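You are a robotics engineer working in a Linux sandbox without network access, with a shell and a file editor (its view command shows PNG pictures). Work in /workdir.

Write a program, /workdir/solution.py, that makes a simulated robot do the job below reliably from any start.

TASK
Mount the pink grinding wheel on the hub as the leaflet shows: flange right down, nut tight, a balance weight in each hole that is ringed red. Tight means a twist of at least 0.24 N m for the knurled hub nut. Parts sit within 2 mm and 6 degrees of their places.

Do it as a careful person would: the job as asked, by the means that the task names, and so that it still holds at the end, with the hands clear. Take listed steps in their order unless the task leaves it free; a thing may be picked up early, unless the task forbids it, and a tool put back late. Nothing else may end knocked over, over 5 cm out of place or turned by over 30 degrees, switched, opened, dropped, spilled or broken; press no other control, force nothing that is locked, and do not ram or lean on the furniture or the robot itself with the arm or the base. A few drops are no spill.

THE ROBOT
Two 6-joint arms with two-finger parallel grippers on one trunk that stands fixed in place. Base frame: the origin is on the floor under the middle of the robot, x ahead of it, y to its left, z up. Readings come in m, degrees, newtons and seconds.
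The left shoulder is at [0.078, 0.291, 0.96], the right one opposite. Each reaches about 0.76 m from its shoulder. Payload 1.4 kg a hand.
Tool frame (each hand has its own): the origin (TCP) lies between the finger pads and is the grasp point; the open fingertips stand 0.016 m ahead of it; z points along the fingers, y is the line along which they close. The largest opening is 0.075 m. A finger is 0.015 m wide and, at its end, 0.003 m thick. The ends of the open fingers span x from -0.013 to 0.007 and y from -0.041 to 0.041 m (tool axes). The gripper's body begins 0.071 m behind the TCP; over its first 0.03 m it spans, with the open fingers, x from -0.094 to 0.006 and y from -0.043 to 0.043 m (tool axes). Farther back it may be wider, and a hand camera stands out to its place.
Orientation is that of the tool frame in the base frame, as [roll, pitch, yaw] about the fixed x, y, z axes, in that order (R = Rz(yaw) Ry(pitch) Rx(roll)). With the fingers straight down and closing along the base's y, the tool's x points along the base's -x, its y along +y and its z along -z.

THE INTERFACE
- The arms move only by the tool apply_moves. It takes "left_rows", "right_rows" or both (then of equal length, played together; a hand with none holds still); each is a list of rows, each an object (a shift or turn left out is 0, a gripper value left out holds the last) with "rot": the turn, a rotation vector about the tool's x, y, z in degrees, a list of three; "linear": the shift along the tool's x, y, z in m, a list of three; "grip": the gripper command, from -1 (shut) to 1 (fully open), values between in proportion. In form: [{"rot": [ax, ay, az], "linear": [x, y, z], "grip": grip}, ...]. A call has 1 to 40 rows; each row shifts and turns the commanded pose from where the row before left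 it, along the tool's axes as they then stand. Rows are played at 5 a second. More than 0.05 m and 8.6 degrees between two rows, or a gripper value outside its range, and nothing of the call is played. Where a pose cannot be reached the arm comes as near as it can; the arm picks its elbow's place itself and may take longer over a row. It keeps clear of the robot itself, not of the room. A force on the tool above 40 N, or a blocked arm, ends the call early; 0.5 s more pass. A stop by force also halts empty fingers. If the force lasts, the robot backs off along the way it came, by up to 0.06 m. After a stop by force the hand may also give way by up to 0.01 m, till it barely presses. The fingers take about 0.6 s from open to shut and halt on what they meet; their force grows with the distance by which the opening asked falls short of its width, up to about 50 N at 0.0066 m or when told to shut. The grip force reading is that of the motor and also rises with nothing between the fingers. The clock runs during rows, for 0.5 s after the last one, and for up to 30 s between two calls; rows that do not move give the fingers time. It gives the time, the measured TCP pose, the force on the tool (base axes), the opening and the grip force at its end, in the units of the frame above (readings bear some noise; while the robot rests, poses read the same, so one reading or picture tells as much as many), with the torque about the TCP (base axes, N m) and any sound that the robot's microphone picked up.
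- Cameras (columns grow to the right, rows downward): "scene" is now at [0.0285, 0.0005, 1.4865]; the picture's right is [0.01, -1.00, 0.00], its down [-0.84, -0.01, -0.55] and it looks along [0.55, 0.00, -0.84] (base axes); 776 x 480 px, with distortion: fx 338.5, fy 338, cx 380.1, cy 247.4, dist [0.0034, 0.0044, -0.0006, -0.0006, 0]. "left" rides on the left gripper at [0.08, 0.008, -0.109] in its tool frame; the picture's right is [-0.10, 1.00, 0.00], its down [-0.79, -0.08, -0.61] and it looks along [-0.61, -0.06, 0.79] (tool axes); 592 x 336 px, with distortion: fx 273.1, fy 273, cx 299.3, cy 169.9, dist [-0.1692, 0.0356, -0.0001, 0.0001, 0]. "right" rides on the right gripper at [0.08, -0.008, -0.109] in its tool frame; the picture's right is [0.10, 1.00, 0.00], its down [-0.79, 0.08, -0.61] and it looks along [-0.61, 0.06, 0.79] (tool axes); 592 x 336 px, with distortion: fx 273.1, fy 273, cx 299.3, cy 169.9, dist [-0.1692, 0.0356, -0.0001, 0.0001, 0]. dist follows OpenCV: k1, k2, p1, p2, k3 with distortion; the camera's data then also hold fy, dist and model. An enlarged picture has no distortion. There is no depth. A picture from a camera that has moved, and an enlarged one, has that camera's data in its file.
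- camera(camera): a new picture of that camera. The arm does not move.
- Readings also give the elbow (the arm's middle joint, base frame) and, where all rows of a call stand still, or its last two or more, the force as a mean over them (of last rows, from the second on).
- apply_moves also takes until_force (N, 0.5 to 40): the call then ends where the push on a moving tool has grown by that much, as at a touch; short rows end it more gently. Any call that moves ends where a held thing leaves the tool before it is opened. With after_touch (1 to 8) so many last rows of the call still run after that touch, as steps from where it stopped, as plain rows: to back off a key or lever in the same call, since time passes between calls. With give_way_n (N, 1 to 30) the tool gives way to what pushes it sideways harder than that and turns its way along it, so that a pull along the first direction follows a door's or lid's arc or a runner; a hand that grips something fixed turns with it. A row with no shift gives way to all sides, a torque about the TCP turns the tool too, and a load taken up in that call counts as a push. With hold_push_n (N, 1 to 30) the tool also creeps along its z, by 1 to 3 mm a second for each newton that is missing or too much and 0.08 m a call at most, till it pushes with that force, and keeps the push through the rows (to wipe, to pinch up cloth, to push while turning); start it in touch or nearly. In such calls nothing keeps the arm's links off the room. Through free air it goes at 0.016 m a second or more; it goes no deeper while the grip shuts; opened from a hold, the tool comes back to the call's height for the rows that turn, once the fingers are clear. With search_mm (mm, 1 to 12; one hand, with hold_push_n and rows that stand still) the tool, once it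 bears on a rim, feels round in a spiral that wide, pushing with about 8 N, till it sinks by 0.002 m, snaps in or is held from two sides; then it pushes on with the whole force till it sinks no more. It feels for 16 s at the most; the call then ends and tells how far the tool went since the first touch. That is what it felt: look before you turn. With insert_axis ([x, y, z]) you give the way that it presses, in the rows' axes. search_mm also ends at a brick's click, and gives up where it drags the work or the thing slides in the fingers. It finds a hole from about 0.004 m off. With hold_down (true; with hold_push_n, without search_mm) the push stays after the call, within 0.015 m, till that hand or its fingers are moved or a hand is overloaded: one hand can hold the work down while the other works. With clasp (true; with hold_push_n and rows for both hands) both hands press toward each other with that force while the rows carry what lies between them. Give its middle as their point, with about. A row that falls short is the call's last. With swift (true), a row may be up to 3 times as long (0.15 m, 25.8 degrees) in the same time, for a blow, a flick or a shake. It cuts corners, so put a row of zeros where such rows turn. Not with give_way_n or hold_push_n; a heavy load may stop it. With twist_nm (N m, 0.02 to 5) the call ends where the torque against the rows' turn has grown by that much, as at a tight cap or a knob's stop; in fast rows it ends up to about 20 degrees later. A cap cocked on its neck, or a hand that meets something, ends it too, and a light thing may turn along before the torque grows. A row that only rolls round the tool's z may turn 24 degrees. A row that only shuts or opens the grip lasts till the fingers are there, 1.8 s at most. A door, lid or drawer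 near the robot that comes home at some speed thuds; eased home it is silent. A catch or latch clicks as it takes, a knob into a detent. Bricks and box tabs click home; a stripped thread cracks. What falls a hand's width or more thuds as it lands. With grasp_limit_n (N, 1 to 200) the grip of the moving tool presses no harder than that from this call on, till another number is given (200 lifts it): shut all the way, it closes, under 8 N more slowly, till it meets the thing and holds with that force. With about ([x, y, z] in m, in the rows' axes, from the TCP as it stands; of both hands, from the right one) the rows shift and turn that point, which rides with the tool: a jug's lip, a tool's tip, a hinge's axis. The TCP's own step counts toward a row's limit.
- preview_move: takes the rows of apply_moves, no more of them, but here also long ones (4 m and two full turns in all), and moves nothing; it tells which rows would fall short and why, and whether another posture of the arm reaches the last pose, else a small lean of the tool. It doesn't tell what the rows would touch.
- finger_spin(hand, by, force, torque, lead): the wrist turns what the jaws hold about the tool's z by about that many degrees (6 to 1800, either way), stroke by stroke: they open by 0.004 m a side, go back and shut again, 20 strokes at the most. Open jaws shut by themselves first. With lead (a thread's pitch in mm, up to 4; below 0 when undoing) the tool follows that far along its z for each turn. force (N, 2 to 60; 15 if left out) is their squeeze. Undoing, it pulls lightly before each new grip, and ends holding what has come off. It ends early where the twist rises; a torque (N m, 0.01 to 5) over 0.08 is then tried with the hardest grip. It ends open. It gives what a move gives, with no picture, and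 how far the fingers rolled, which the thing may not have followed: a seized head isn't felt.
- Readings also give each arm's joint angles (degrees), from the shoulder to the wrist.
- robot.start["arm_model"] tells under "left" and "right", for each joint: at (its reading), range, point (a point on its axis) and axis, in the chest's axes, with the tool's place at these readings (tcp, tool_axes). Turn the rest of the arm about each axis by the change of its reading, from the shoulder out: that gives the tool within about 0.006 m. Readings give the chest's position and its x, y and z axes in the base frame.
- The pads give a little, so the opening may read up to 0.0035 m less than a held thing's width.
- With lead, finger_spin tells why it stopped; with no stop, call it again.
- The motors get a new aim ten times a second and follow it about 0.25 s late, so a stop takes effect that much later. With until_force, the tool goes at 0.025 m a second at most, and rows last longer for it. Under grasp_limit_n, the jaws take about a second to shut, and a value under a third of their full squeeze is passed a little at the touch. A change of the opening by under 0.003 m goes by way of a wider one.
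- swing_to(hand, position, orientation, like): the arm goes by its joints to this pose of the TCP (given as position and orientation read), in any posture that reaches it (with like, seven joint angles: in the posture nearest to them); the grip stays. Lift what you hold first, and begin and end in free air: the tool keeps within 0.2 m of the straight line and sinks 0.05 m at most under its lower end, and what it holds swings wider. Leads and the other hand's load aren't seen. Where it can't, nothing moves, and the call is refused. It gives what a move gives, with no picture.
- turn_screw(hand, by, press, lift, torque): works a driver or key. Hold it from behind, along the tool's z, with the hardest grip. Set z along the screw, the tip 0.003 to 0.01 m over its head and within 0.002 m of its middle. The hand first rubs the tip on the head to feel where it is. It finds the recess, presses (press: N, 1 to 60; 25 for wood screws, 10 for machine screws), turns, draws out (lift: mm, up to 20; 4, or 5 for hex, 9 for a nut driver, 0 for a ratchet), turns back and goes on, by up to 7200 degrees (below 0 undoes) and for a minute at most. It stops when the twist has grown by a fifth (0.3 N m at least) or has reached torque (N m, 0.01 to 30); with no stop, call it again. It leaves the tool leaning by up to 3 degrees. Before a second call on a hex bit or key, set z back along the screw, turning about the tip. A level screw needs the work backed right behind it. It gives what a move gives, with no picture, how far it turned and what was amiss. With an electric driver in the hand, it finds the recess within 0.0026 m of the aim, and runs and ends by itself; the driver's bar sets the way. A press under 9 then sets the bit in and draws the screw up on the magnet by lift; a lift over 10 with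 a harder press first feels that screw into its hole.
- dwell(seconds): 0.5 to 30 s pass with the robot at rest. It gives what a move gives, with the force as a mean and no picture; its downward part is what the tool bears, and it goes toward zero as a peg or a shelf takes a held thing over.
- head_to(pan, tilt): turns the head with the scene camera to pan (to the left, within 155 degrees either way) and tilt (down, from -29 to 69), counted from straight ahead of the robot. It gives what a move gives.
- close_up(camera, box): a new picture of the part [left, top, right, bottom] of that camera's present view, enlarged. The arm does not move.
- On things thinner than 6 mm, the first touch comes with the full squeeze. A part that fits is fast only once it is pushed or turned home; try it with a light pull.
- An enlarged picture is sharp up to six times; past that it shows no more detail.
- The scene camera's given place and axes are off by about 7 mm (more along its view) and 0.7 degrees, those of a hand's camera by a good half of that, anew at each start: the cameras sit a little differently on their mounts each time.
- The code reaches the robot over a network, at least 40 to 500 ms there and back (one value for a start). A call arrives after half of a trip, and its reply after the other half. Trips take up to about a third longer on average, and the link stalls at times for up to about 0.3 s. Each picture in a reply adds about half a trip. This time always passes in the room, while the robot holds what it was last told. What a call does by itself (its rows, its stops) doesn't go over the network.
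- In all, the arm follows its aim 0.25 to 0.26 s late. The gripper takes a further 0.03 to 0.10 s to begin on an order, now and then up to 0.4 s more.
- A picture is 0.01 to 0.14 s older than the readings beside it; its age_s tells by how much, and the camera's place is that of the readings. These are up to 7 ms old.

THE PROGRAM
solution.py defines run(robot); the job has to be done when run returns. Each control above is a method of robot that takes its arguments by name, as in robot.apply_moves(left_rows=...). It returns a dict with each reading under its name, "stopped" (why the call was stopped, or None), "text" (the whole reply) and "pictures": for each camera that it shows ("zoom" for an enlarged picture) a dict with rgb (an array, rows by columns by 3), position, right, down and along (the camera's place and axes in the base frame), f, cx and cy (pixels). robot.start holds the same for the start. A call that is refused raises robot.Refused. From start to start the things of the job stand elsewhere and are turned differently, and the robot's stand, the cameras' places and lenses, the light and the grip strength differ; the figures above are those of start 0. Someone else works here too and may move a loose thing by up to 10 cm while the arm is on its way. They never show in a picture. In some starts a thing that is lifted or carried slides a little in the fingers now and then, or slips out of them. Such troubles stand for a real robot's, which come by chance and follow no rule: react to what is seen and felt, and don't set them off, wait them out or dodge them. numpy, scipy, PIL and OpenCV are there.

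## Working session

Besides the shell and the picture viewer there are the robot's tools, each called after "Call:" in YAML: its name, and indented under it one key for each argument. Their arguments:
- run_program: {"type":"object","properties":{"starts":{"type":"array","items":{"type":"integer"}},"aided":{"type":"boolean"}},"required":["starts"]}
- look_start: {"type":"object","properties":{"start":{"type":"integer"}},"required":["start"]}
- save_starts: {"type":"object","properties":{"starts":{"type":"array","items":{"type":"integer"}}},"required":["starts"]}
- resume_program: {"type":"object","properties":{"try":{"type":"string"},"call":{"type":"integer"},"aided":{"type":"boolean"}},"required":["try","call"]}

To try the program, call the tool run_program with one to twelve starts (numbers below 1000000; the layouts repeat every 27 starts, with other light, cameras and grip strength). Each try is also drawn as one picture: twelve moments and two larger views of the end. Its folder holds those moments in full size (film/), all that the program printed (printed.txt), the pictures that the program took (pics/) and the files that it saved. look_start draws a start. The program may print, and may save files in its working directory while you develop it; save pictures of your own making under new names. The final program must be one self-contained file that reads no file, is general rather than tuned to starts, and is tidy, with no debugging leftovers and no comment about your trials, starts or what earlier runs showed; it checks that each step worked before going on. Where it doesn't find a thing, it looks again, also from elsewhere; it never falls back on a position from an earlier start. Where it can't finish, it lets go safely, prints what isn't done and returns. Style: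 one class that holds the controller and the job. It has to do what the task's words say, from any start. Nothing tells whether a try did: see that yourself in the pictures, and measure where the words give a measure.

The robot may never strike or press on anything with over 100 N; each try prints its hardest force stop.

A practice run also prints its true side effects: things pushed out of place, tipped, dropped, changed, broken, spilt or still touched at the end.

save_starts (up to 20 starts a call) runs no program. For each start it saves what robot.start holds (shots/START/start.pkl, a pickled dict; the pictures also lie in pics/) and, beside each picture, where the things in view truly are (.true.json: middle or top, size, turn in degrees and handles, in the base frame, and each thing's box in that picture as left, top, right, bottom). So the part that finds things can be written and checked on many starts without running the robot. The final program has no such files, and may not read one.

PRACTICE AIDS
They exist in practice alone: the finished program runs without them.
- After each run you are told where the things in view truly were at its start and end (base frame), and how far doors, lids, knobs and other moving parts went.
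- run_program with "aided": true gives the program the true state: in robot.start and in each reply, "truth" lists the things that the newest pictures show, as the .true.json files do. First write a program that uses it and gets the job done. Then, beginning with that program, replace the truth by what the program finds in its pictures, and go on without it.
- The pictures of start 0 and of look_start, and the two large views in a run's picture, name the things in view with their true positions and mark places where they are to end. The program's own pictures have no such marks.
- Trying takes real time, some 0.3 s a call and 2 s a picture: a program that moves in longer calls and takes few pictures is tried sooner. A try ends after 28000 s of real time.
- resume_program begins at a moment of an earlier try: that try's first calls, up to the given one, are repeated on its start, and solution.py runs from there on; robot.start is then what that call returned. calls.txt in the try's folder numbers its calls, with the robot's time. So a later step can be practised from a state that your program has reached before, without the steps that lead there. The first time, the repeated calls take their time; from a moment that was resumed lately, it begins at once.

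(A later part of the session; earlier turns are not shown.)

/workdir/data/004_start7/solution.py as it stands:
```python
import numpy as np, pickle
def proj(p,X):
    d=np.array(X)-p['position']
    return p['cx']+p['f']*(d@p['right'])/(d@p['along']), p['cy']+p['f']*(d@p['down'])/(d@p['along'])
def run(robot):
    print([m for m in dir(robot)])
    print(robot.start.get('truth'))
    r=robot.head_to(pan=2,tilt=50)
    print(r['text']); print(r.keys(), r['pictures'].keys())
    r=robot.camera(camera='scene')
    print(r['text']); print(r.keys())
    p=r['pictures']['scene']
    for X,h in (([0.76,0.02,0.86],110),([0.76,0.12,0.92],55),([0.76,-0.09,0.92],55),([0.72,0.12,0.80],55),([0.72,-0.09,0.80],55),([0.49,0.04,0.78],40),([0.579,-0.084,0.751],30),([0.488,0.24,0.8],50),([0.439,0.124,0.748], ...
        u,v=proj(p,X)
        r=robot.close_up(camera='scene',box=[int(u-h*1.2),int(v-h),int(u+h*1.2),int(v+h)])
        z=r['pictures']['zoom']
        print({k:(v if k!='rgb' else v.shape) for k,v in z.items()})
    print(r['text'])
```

```bash
cd /workdir; ls; ls runs | tail -5; wc -l src/*; cat tools/build.sh
```

```text
backup
data
pics
runs
shots
solution.py
src
start0
tools
091_start217
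091_start218
091_start219
091_start220
091_start221
  138 src/a_geom.py
  235 src/b_vision.py
  127 src/c_arm.py
  387 src/d_class.py
  277 src/e_look.py
  127 src/f_plan.py
  250 src/g_handle.py
   99 src/h_nut.py
   82 src/i_job.py
 1722 total
#!/bin/bash
# build.sh            -> final solution.py
# build.sh dev [e.py] -> with logging hooks (and an experiment's run())
cd /workdir
if [ "$1" = dev ]; then cat src/*.py tools/dev.py $2 > solution.py; else cat src/*.py > solution.py; fi
python3 -c "import ast;ast.parse(open('solution.py').read())"
python3 tools/smoke.py && echo smoke ok
```

```bash
cd /workdir; cat src/c_arm.py src/d_class.py
```

```text
# ---------------------------------------------------------------- arm geometry
# Joints, in degrees: swing, shoulder, elbow, wrist pitch, wrist yaw, roll.

LOWEST = np.array([-140, -88, 30, -88, -88, -118])
HIGHEST = np.array([140, 118, 175, 88, 88, 118])
SHOULDER, UPPER_ARM, FOREARM, CRANK, WRIST = 0.02, 0.264, 0.245, 0.06, 0.074
HAND = shift(0.044, 0, 0.1663)
FINGER_CUTS = [(16.5, -8, 3), (4, -18, 5), (-6, -25, 6.6), (-20, -34, 12), (-32, -54, 17),
               (-44, -74, 22), (-56, -94, 25), (-71, -94, 25)]    # z, least x, thickness (mm)
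FOREARM_POINTS = np.linspace((0, 0, 0), (0, 0, -0.12), 4)    # within 4.5 cm of these
RAISE = np.array([0, -5, 1, 0, 0, 0])    # lifts the hand by about 4 cm
PEDESTAL = (-4.85, 0, 5, 0.86)    # the robot's own base plate, as a post: x, y, radius, top
BACKLASH = np.array([0.17, 0, 0, 0, 0.1, 0.07])    # the motors' play to either side
SOFTNESS = np.array([0.72, 0.72, 0.72, 5.7, 5.7, 5.7])    # degrees for a newton metre
FINEST = np.repeat([0.0001, np.radians(0.01)], 3)    # the units to which a row is rounded
ROUGHNESS = np.array([0.05, 0.13, 0.16, 0.04, 0.04, 0.5])    # scatter of the smallest steps


def forearm_end(arm, joints):
    return (shift(*arm.base) @ turn('z', joints[..., 0]) @ shift(SHOULDER)
            @ turn('y', joints[..., 1]) @ shift(z=UPPER_ARM)
            @ turn('y', joints[..., 2]) @ shift(-CRANK, 0, FOREARM))


def forward(arm, joints):
    return (forearm_end(arm, joints) @ turn('y', joints[..., 3]) @ shift(z=WRIST)
            @ turn('x', joints[..., 4]) @ turn('z', joints[..., 5]) @ HAND)


def inverse(arm, pose):
    """Joint angles for tool poses; not a number where a pose is too far away."""
    x, y, z = np.moveaxis((pose @ inv(HAND))[..., :3, 3] - arm.base, -1, 0)
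    swing = np.arctan2(y, x)
    local = turn('z', -np.degrees(swing)) @ pose
    pitch = (np.arctan2(local[..., 0, 2], local[..., 2, 2]) + 0.5) % (2 * np.pi) - 0.5
    out, up = np.hypot(x, y) - SHOULDER - WRIST * np.sin(pitch), z - WRIST * np.cos(pitch)
    link = np.hypot(FOREARM, CRANK)
    with np.errstate(invalid='ignore'):
        bend = np.arccos((out ** 2 + up ** 2 - UPPER_ARM ** 2 - link ** 2) / (2 * UPPER_ARM * link))
    shoulder = np.arctan2(out, up) - np.arctan2(np.sin(bend), UPPER_ARM / link + np.cos(bend))
    elbow = bend + np.arctan2(CRANK, FOREARM)
    return np.degrees(np.stack([swing, shoulder, elbow, pitch - shoulder - elbow,
                                -np.arcsin(np.clip(local[..., 1, 2], -1, 1)),
                                np.arctan2(local[..., 1, 0], local[..., 1, 1])], -1))


def margin(joints):
    """Degrees to the nearest joint limit."""
    return np.nan_to_num(np.minimum(joints - LOWEST, HIGHEST - joints).min(-1), nan=-90)


def pedestal_gap(arm, joints):
    """How far the forearm's end is from where the robot's guard for its own base stops it."""
    beyond = forearm_end(arm, joints)[..., [0, 2], 3] - (0.15, 0.845)
    return norm(np.maximum(beyond, 0), axis=-1) - 0.06


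def jacobian(arm, joints, point=np.eye(4)):
    """How a frame riding on the tool shifts and turns for a degree of each joint."""
    poses = forward(arm, joints + np.vstack([np.zeros(6), np.eye(6) * 0.01])) @ point
    return np.transpose([gap(poses[0], pose) * 100 for pose in poses[1:]])


def leaning(azimuth, lean):
    """Tool pointing down, its fingertips swung by lean towards azimuth."""
    return turn('z', azimuth) @ turn('y', 180 - lean)


def finger_sections(opening):
    """Corners of cuts across both fingers, from tip to root, in the tool frame."""
    return np.array([[[(x, side * (opening * 500 + t), z) for x in (slant, 5) for t in (0, thick)]
                      for z, slant, thick in FINGER_CUTS] for side in (-1, 1)]) / 1000


def hand_pieces(opening):
    """Convex pieces of the fingers, then the gripper's body, the wrist and the camera."""
    boxes = [((-94, -44, 6), (-45, 0, 45), (-71, -105)),
             ((-80, -44, -8), (-38, 38), (-135, -170, -205))]
    camera = [(x, y, z) for x, z in ((103, -124), (90, -104), (45, -115), (45, -135), (85, -138))
              for y in (-21, 21)]
    return ([np.vstack(cuts) for finger in finger_sections(opening)
             for cuts in zip(finger, finger[1:])]
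            + [np.stack(np.meshgrid(*box), -1).reshape(-1, 3) / 1000 for box in boxes]
            + [np.array(camera) / 1000])


def hand_points(opening):
    """Points on the hand and on the line of sight from its camera to the fingertips."""
    sight = np.linspace((0.008, 0, 0), (0.06, 0, -0.08), 9)
    slants = finger_sections(opening)[:, 2:-1, :2]
    between = (slants[:, 1:] + slants[:, :-1]).reshape(-1, 3) / 2
    return np.unique(np.vstack([*hand_pieces(opening), between, sight]), axis=0)


def hand_distance(points, opening):
    """Roughly how far points, given in the tool frame, lie outside the hand."""
    faces = [np.unique(ConvexHull(piece).equations.round(5), axis=0)
             for piece in hand_pieces(opening)]
    return np.min([(points @ face[:, :3].T + face[:, 3]).max(-1) for face in faces], 0)


def part_points(body):
    """Points on the outside of a shape."""
    return np.array([(r * np.cos(a), r * np.sin(a), z) for _, profile in body['solids']
                     for r, z in profile for a in np.radians(range(0, 360, 30))]) / 1000


def posts_of(body, pose):
    """Upright posts (x, y, radius, top) that cover a shape."""
    if abs(pose[2, 2]) > 0.95:
        return [(*pose[:2, 3], r / 1000, pose[2, 3] + pose[2, 2] * z / 1000)
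                for r, z in dict(body['solids'][0][1]).items()]
    return [(x, y, 0.004, z) for x, y, z in carry(pose, part_points(body)) if z >= pose[2, 3]]


def clearance(points, posts, slack=0):
    """Least distance from each set of points to the posts; below zero inside one."""
    least = np.full(points.shape[:-2], 0.05)
    low, high = points.reshape(-1, 3).min(0) - 0.1, points.reshape(-1, 3).max(0) + 0.1
    xs, ys, zs = np.moveaxis(points, -1, 0).astype(np.float32, order='C')
    for x, y, radius, top in np.float32(posts):
        if low[0] - radius < x < high[0] + radius and low[2] < top:
            aside = np.sqrt((xs - x) ** 2 + (ys - y) ** 2) - radius
            least = np.minimum(least, (np.maximum(aside, zs - top) - np.float32(slack)).min(-1))
    return least


# ---------------------------------------------------------------- the job

PARTS = ('wheel', 'flange', 'nut', 'first weight', 'second weight')
# The blobs that betray a part: their colours and radii, their height, and how far off its axis.
CUES = dict(hub=({BLUE: 0.05}, 0.02, 0.05), wheel=({BLUE: 0.035}, 0.074, 0.05),
            flange=({RED: 0.006, STEEL: 0.03}, 0.01, 0.04), nut=({BLUE: 0.015}, 0.012, 0.015),
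            weight=({YELLOW: 0.007}, 0.015, 0.012))
# Colour that tells a part from things of like outline, where on it that shows, and how strongly.
PROOFS = dict(wheel=(RED, [(0.05, 0, 0), (0, 0.05, 0), (-0.05, 0, 0), (0, -0.05, 0)], 0.2),
              weight=(YELLOW, [(0, 0, 0.015)], 0.7))
CRADLE = shape([(0, [(70, -74), (70, -30)])])    # from the middle of the wheel standing in it
LEDGES = [(0.068, 0.078), (0.038, 0.088)]    # radius and top of the mounted wheel and flange
BENCH_HEIGHT = 0.75    # where the search for the hub begins
MATCHED = 0.45    # least share of a shape's edges that counts as seeing it
GLIMPSED = 0.35    # the same for a part at the fingers, which the arm may half hide

# By part: the height of its origin above the bench when mounted, and its weight.
SEATS = dict(wheel=0.07, flange=0.078, nut=0.1, weight=0.081)
WEIGHTS = dict(wheel=4.2, flange=4.1, nut=0.6, weight=0.2)
# The width that is gripped, and the openings that go round it and that let go of it.
# 'ring' is a wheel that has fallen over: it is gripped between its bore and its rim.
# 'disc' is a flange that has fallen upside down: it is pinched at its rim.
WIDTHS = dict(wheel=0.016, ring=0.049, flange=0.033, disc=0.012, nut=0.031, weight=0.012)
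OPENINGS = dict(wheel=0.044, ring=0.068, flange=0.05, disc=0.03, nut=0.048, weight=0.034)
RELEASES = dict(wheel=0.044, ring=0.055, flange=0.046, disc=0.055, nut=0.044, weight=0.02)
# The rims that a part passes on its way down: how far above its seat it meets each,
# how far towards the flat it keeps there, and how well it has to be lined up (millimetres).
RIMS = dict(wheel=[(55.3, 0, 2), (15.5, 0, 0.6)], flange=[(39.3, 1.2, 0.8), (21, 0.3, 0.6)],
            nut=[(17.3, 0, 0.5)], weight=[(7, 0, 0.45)])
PAST = 2.3    # below a rim, where its chamfer ends
# Heights above the seat: where the hand aims, where it may let go, and where a part counts as on.
DEPTHS = dict(wheel=(6, 10, 4), flange=(-4, 2, 2.3), nut=(5, 10.5, 12), weight=(-3, 4, 2.5))
TWIST = 0.62    # newton metres, well above the 0.24 that count as tight
IDLE_TWIST = 0.15    # about what the joints' friction alone makes the torque read
BINDING = 0.13    # the twist from which on the nut is turned in small steps
DEAD_STOP = 0.17    # the leap of the twist in one such step that tells of a firm seat
LEAD_IN = 17    # degrees that the loose nut turns before its thread catches
FRESH_START = 19    # degrees from where the thread caught to where it is to catch next
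MOST_TURNS, MOST_RESTARTS = 9, 4
STRAINED, UNSAFE = 50, 300    # costs of a plan
MOST_TRIES = 8    # for each part


def kind(name):
    return name.split()[-1]


def grasps(manner, lying=False):
    """Tool poses in a part's frame, by turn about the part and by lean; the cost of each lean."""
    turns = turn('z', np.arange(0, 360, 2.5 if manner == 'wheel' else 7.5)[:, None])
    if manner == 'ring':
        leans, sides = np.tile(np.arange(15, 56, 5), 2), np.repeat([-0.0375, 0.0375], 9)
        pads = [shift(0, side, 0.0045) for side in sides]
        return turns @ pads @ leaning(0, leans) @ shift(0.002, 0, -0.01), ((leans - 25) / 15) ** 2
    if manner == 'wheel':
        leans = np.arange(-45, 46, 7.5)
        rim = (turns @ shift(-0.044) @ turn('z', leans) @ turn('y', 90) @ turn('z', 90)
               @ shift(0.002, 0, -0.0165))
        return np.vstack([rim, turn('x', 180) @ rim]), (leans / 40) ** 2
    leans = np.arange(-50, 101, 5.0)
    cos, sin = np.cos(np.radians(leans)), np.abs(np.sin(np.radians(leans)))
    # The fingertips' corners keep above the part's foot, and off the bench under a lying part.
    heights = dict(flange=12, nut=3.5, weight=10.5 - lying)[manner] + 6.5 * cos + 7 * sin
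    backs = lying * np.sign(leans) * (4.5 - 6.5 * sin - 7 * np.abs(cos))
    pads = [shift(back / 1000, 0, height / 1000) for back, height in zip(backs, heights)]
    blind = np.exp((leans - 50) / 2) * (manner != 'flange')    # the camera sees the holes edge on
    return (turns @ pads @ leaning(0, leans) @ shift(0.002, 0, -0.01),
            ((leans - 15) / 20) ** 2 + blind)


class WheelMounter:
    """Controller and job. A step that fails raises RuntimeError and is tried afresh."""

    def __init__(self, robot):
        self.robot = robot
        self.troubles = RuntimeError, ValueError, cv2.error, robot.Refused
        self.arms = [self.describe(name) for name in ('left', 'right')]
        self.note(robot.start)
        for arm in self.arms:
            arm.command = inverse(arm, arm.reading)
            arm.lens = as_view(robot.start['pictures'][arm.name], arm.reading)
        self.scene = as_view(robot.start['pictures']['scene'])
        self.pan = 0
        self.shapes = {name: SHAPES[kind(name)] for name in ('hub', *PARTS)}
        self.poses = {}
        self.mounted = []
        self.ringed = []
        self.threaded = self.tight = False    # the nut
        self.turned = 0    # degrees since its thread caught
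        self.missed = []    # tool poses at which a grip has failed
        self.jams = dict(wheel=0, flange=0)
        self.bench = BENCH_HEIGHT
        self.cradle = []
        self.clutter = []

    def describe(self, name):
        start = self.robot.start
        points = np.add(start['arm_model'][name]['point'], start['chest position'])
        return SimpleNamespace(
            name=name, base=np.r_[points[0, :2], points[1, 2]],
            zero=np.zeros(6), stand=np.eye(4), sightings=[],    # true pose against readings
            offset=np.eye(4),    # stand, as corrected by the latest look
            bias=np.zeros(6), friction=np.array([0.45, 1.3, 0.9, 1.4, 1.2, 1.05]),    # in degrees
            doubt=np.tile(np.eye(2) * 0.1, (6, 1, 1)),    # covariance of bias and friction
            kick=np.zeros((2, 6)),    # learnt extra for a tap, backwards and forwards
            engaged=False,    # whether the fingers have gone round a part and not yet backed out
            origin=None,    # offset, hold and the part's pose when it was picked up
            manner=None,    # how the part is gripped: as its kind is, or as a ring
            held=None, hold=np.eye(4))    # the part in the hand, and its pose in the tool frame

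    # ------------------------------------------------------------ moving

    def note(self, reply):
        self.state = reply
        for arm in self.arms:
            arm.reading = shift(*reply[arm.name + '_position'])
            angles = reply[arm.name + '_orientation']
            arm.reading[:3, :3] = Rotation.from_euler('xyz', angles, degrees=True).as_matrix()

    @staticmethod
    def joints(arm):
        motors = inverse(arm, arm.reading)
        return motors - BACKLASH * np.tanh((arm.command - motors) / 0.15)

    def opening(self, arm):
        return self.state[arm.name + '_grip_width']

    def tool(self, arm, joints=None):
        """Where the tool truly is, now or at the given joint readings."""
        joints = self.joints(arm) if joints is None else joints
        return arm.offset @ forward(arm, joints + arm.zero)

    @staticmethod
    def joints_for(arm, pose):
        return inverse(arm, inv(arm.offset) @ pose) - arm.zero

    @staticmethod
    def sag(arm, joints, push=0):
        """How far the command must lie off the joints to hold them there, pushing down so hard."""
        load = (WEIGHTS[kind(arm.held)] if arm.held else 0) - push
        return arm.bias + load * np.degrees(jacobian(arm, joints, arm.hold)[2]) * SOFTNESS

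    @staticmethod
    def lag(arm, joints):
        """How far friction keeps moving joints behind; the shoulder's grows with the reach."""
        return arm.friction * (1, max(50 + joints[1], 40) / 80, 1, 1, 1, 1)

    def nearest_joints(self, arm, pose):
        """Joint angles for a pose; at the arm's limits, its position counts before its turn."""
        def misfit(joints):
            return np.r_[gap(self.tool(arm, joints) @ arm.hold, goal) * (50, 50, 50, 1, 1, 0.5),
                         100 * min(pedestal_gap(arm, joints) - 0.012, 0)]

        sag, spare = self.sag(arm, self.joints(arm)), arm.friction + 1
        low, high = LOWEST - sag + spare, HIGHEST - sag - spare
        exact, goal = self.joints_for(arm, pose), pose @ arm.hold
        start = np.clip(self.joints(arm) if np.isnan(exact).any() else exact, low, high)
        return least_squares(misfit, start, bounds=(low, high)).x

    def play(self, arm, commands, **options):
        """Sends one row for each of the commanded joint angles; gives why it stopped, if it did."""
        commands, aim, rows = np.vstack(commands), forward(arm, arm.command), []
        # A call that ends far from its command counts as blocked, so friction bears part of a load.
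        commands[-1, 1:4] += max(-self.sag(arm, commands[-1])[1:4].sum() - 8, 0) / 3
        for pose in forward(arm, np.clip(commands, LOWEST + 0.5, HIGHEST - 0.5)):
            step = np.round(gap(np.eye(4), inv(aim) @ pose) / FINEST)
            step *= FINEST * (np.abs(step).max() > 1)    # the rest is carried over to the next row
            rows.append(dict(linear=step[:3].tolist(), rot=np.degrees(step[3:]).tolist()))
            aim = aim @ moved(np.eye(4), step)
        if any(norm(row['linear']) > 0.049 or norm(row['rot']) > 8.5 for row in rows):
            options['swift'] = True
        for first in range(0, len(rows), 40):
            options[arm.name + '_rows'] = rows[first:first + 40]
            self.note(self.robot.apply_moves(**options))
            fell_short = 'out of reach' in self.state['text']
            stopped = self.state['stopped'] or ('out of reach' if fell_short else None)
            if stopped:
                break
        arm.command = inverse(arm, aim)
        lost = arm.held and self.opening(arm) < 0.004 and self.unload(arm)
        if stopped:
            self.take_command(arm)
        if lost:
            raise RuntimeError(f'the {lost} slipped out of the fingers')
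        return stopped

    def take_command(self, arm):
        """After a stop, makes the commanded pose a known one again."""
        joints = self.joints(arm)
        arm.command = np.clip(joints + self.sag(arm, joints), LOWEST + 0.5, HIGHEST - 0.5)
        pose = forward(arm, arm.command)
        angles = Rotation.from_matrix(pose[:3, :3]).as_euler('xyz', degrees=True)
        with suppress(self.robot.Refused):
            self.note(self.robot.swing_to(hand=arm.name, position=pose[:3, 3].tolist(),
                                          orientation=angles.tolist(),
                                          like=self.state[arm.name + '_joint angles']))

    @staticmethod
    def pace(arm, commands, speed):
        """Rows that run the command through the given joint angles at an even pace."""
        commands = np.vstack([arm.command, commands])
        fine = np.vstack([np.linspace(a, b, 12) for a, b in zip(commands, commands[1:])])
        poses = forward(arm, fine)
        steps = np.array([gap(a, b) for a, b in zip(poses, poses[1:])])
        way = np.maximum(norm(steps[:, :3], axis=1) / 0.035, norm(steps[:, 3:], axis=1) / 0.13)
        way = np.r_[0, np.cumsum(np.maximum(way, np.abs(np.diff(fine, axis=0)).max(1) / 9))]
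        marks = np.linspace(0, way[-1], int(way[-1] / speed) + 3)[1:]
        return list(np.transpose([np.interp(marks, way, joint) for joint in fine.T]))

    def lead(self, arm, path):
        """Commands that keep ahead of a path by what friction holds back, and the last ways."""
        commands, ways = [], np.zeros(6)
        for a, b in zip(path, path[1:]):
            ways = np.where(np.abs(b - a) > 0.1, np.sign(b - a), ways)
            commands += [at + self.sag(arm, at) + self.lag(arm, at) * ways for at in (a, b)]
        return commands, ways

    def follow(self, arm, path, speed=1.0):
        """Takes the joints along a path through free air and leaves them at ease."""
        path = np.vstack([self.joints(arm), path])
        for share in (1, 0.4):
            commands, ways = self.lead(arm, path)
            rows = self.pace(arm, commands, speed * share)
            stopped = self.play(arm, rows + rows[-1:] * 2 + [path[-1] + self.sag(arm, path[-1])])
            if not stopped or np.abs(path[-1] - self.joints(arm)).max() < 3:
                return self.learn(arm, path, ways, rows[-1])
            distances = norm(path - self.joints(arm), axis=1)
            leg = (distances[:-1] + distances[1:] - norm(np.diff(path, axis=0), axis=1)).argmin()
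            path = np.vstack([self.joints(arm), path[leg + 1:]])
        raise RuntimeError(f'the {arm.name} arm was {stopped}')

    def learn(self, arm, path, ways, command):
        """Updates bias and friction from how far the joints stayed behind at the end of a path."""
        joints = self.joints(arm)
        lag = self.lag(arm, joints) * ways
        change = min(0.01 + 0.001 * np.ptp(path, axis=0).sum(), 0.08)
        arm.doubt += np.diag([1 if arm.held else 0.2, 0.1]) * change
        surprises = np.clip(command - joints - self.sag(arm, joints) - lag, -1, 1)
        for j in np.flatnonzero(ways):
            row, surprise = np.array([1, lag[j] / arm.friction[j]]), surprises[j]
            if ((joints[j] - path[:, j]) * ways[j]).max() < 0.3:    # it never broke loose
                surprise = ways[j] * max(surprise * ways[j] - 0.3, 0)
            gain = arm.doubt[j] @ row / (row @ arm.doubt[j] @ row + 0.2)
            arm.bias[j] = np.clip(arm.bias[j] + gain[0] * surprise, -2, 2)
            arm.friction[j] = np.clip(arm.friction[j] + gain[1] * surprise, 0.2, 2.5)
            arm.doubt[j] -= np.outer(gain, row @ arm.doubt[j])

    def tap(self, arm, step):
        """Moves stuck joints by a fraction of a degree with one short pulse of the command."""
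        before, ways = self.joints(arm), np.sign(step)
        side = np.int32(step > 0), np.arange(6)
        lasting = (step - np.clip(step, -0.35, 0.35)) * (1, 0, 1, 0, 0, 0)    # these spring back
        rest = before + self.sag(arm, before) + lasting
        pulse = ways * (1.4 * self.lag(arm, before) + arm.kick[side]) + 2.2 * (step - lasting)
        parts = [pulse * group for group in np.repeat(np.eye(2), 3, 1)]    # the wrist goes last
        rows = [rest + on * part for part in parts if part.any() for on in (1, 0, 0)]
        self.play(arm, [rest] + rows, swift=True)
        missed = (step - self.joints(arm) + before) * ways
        stuck = missed > 0.8 * np.abs(step)
        arm.kick[side] = np.clip(arm.kick[side] + np.clip(1.2 * missed + 0.15 * stuck, -0.4, 0.4),
                                 -1, 2.5)

    def settle(self, arm, goal, across, upward=1.5, angle=2.0, look=None):
        """Brings the held part, or else the tool, within these millimetres and degrees of goal."""
        scale = np.sqrt(belief((across, across, upward), angle))
        if arm.held:    # what counts is where a dip will take it
            scale[:2, 2] = self.dip_step(arm, 1000 / across)[1][:2]
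        learnt = arm.bias.copy(), arm.friction.copy(), arm.kick.copy()
        first = inv(arm.offset) @ goal
        for count in range(20):
            if look:
                look()
            if norm((inv(arm.offset) @ goal - first)[:3, 3]) > 0.025:
                raise RuntimeError(f'the work moves away from the {arm.name} hand')
            joints, weighting = self.joints(arm), scale / max(1, count / 10)
            error = weighting @ gap(self.tool(arm) @ arm.hold, goal)
            slopes = weighting @ jacobian(arm, joints + arm.zero, arm.hold)
            step = self.easiest_step(slopes, error, joints + self.sag(arm, joints), arm.friction)
            if np.abs(error).max() < 1 or not step.any():
                break
            if np.abs(step).max() > 1.2:
                self.follow(arm, joints + step * (np.abs(step) > 0.4), 0.4)
            else:
                self.tap(arm, step)
        else:    # a hand that rests on something tells nothing about its joints
            arm.bias, arm.friction, arm.kick = learnt
        if np.abs(error[:3]).max() > 4:
            raise RuntimeError(f'the {arm.name} hand does not get into place')

    @staticmethod
    def easiest_step(slopes, error, joints, lag):
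        """The joint step that cancels an error with the fewest and the finest joints."""
        options = []
        for used in np.ndindex(*[2] * 6):
            part = slopes * used
            step = np.linalg.solve(part.T @ part + np.eye(6) * 0.05, part.T @ error)
            scatter = norm(part, axis=0) * (ROUGHNESS + 0.15 * np.minimum(np.abs(step), 1))
            command = joints + step + np.sign(step) * (lag + 0.5)
            if not ((command > HIGHEST) & (step > 0) | (command < LOWEST) & (step < 0)).any():
                left = np.abs(error - part @ step)
                cost = np.hypot(norm(left), norm(scatter)) + 4 * max(left.max() - 1, 0)
                options.append((cost, step))
        return min(options, key=lambda option: option[0])[1]

    def line(self, arm, pose):
        """Joint angles along the straight line from the tool to a pose."""
        start = self.tool(arm)
        step = gap(start, pose)
        shares = np.linspace(0, 1, int(norm(step[:3]) / 0.04) + 2)[1:]
        return [self.nearest_joints(arm, moved(start, step * share)) for share in shares]

    def straight(self, arm, pose):
        self.follow(arm, self.line(arm, pose), 0.4)

    def dip_step(self, arm, depth):
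        """The shoulder's turn that lowers the held part by depth, and the shift that it gives."""
        slope = jacobian(arm, self.joints(arm) + arm.zero, arm.hold)[:3, 1]
        return -depth / slope[2], -depth * slope / slope[2]

    def dip(self, arm, depth):
        """Lowers or lifts by the shoulder alone, so that friction keeps the other joints put."""
        joints, command = self.joints(arm), arm.command.copy()
        command[1] = (joints + self.sag(arm, joints) + np.sign(depth) * self.lag(arm, joints))[1]
        command[1] += self.dip_step(arm, depth)[0]
        self.play(arm, self.pace(arm, command, 0.1) + [command])

    def work_in(self, arm, goal, push=0):
        """Presses the held part towards a pose, wiggling the joints so that nothing sticks."""
        start, end = self.joints(arm), self.nearest_joints(arm, goal @ inv(arm.hold))
        rows = np.arange(1, 31)[:, None]
        wiggle = np.sin(2 * np.pi * (rows / (5, 1, 7.5, 6, 6, 5) + (0, 0.25, 0, 0, 0.25, 0.25)))
        fading = np.clip(np.minimum(rows, 30 - rows) / 4, 0, 1)
        self.play(arm, start + (end - start) * np.minimum(rows / 18, 1) + self.sag(arm, end, push)
                  + 1.3 * self.lag(arm, end) * wiggle * fading)

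    def ease(self, arm):
        """Takes all push off the arm where it stands."""
        joints = self.joints(arm)
        self.play(arm, self.pace(arm, joints + self.sag(arm, joints), 0.3))

    def room(self, arm, joints, opening, without, doubt=0):
        """How far the arm and its load stay from all things but one, at each set of joint angles.

        With doubt, points count as that much closer for each metre from the fingers' ends.
        """
        def slack(points):
            return doubt * np.clip(norm(points, axis=-1) - 0.04, 0, 0.08)

        tools, hand = self.tool(arm, joints), hand_points(opening)
        if arm.held:
            hand = np.vstack([hand, carry(arm.hold, part_points(self.shapes[arm.held]))])
        posts, spikes = [(0, 0, 9, self.bench), PEDESTAL, *self.clutter], []
        for name in self.poses.keys() - {without}:
            posts += posts_of(self.shapes[name], self.poses[name])
            if name not in ('wheel', 'flange'):    # slim enough to get between the hand's points
                spikes += list(carry(self.poses[name], part_points(self.shapes[name])[-24::4]))
        spikes = carry(inv(tools), np.reshape(spikes, (-1, 3)))
        forearm = carry(arm.offset @ forearm_end(arm, joints + arm.zero), FOREARM_POINTS)
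        return np.min([clearance(carry(tools, hand), posts, slack(hand)),
                       clearance(forearm, posts, 0.045),
                       (hand_distance(spikes, opening) - slack(spikes)).min(-1, initial=1)], 0)

    def travel(self, arm, goal):
        """Goes to joint angles by the lowest way that keeps hand and load clear of things."""
        start, raises = self.joints(arm), np.array(list(np.ndindex(6, 6)))
        paths = np.array([[start, start + RAISE * a, goal + RAISE * b, goal] for a, b in raises])
        fine = np.hstack([np.linspace(paths[:, i], paths[:, i + 1], count, axis=1)
                          for i, count in enumerate((5, 30, 5))])
        room = self.room(arm, fine, self.opening(arm), arm.held)
        wanted = np.minimum(room[0, 0] + 0.001 * norm(fine - start, axis=2),
                            room[0, -1] + 0.001 * norm(fine - goal, axis=2))
        best = (1000 * (np.minimum(wanted, 0.04) - room).max(1) + raises.sum(1)).argmin()
        self.follow(arm, paths[best][[False, *(raises[best] > 0), True]], 0.7 if arm.held else 1)

    def park(self, arm):
        aside = np.array([np.sign(arm.base[1]) * 50, -5, 85, 80, 0, 0])
        if np.abs(self.joints(arm) - aside).max() > 8:
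            self.travel(arm, aside)
        self.take_command(arm)    # a stop of the other arm resets this one's command too
        arm.offset = arm.stand

    def grip(self, arm, opening, force=200):
        """Sets the opening; at zero the fingers shut with at most that force."""
        rows = [dict(grip=min(opening / 0.0375 - 1, 1)), {}]
        self.note(self.robot.apply_moves(**{arm.name + '_rows': rows}, grasp_limit_n=force))
```

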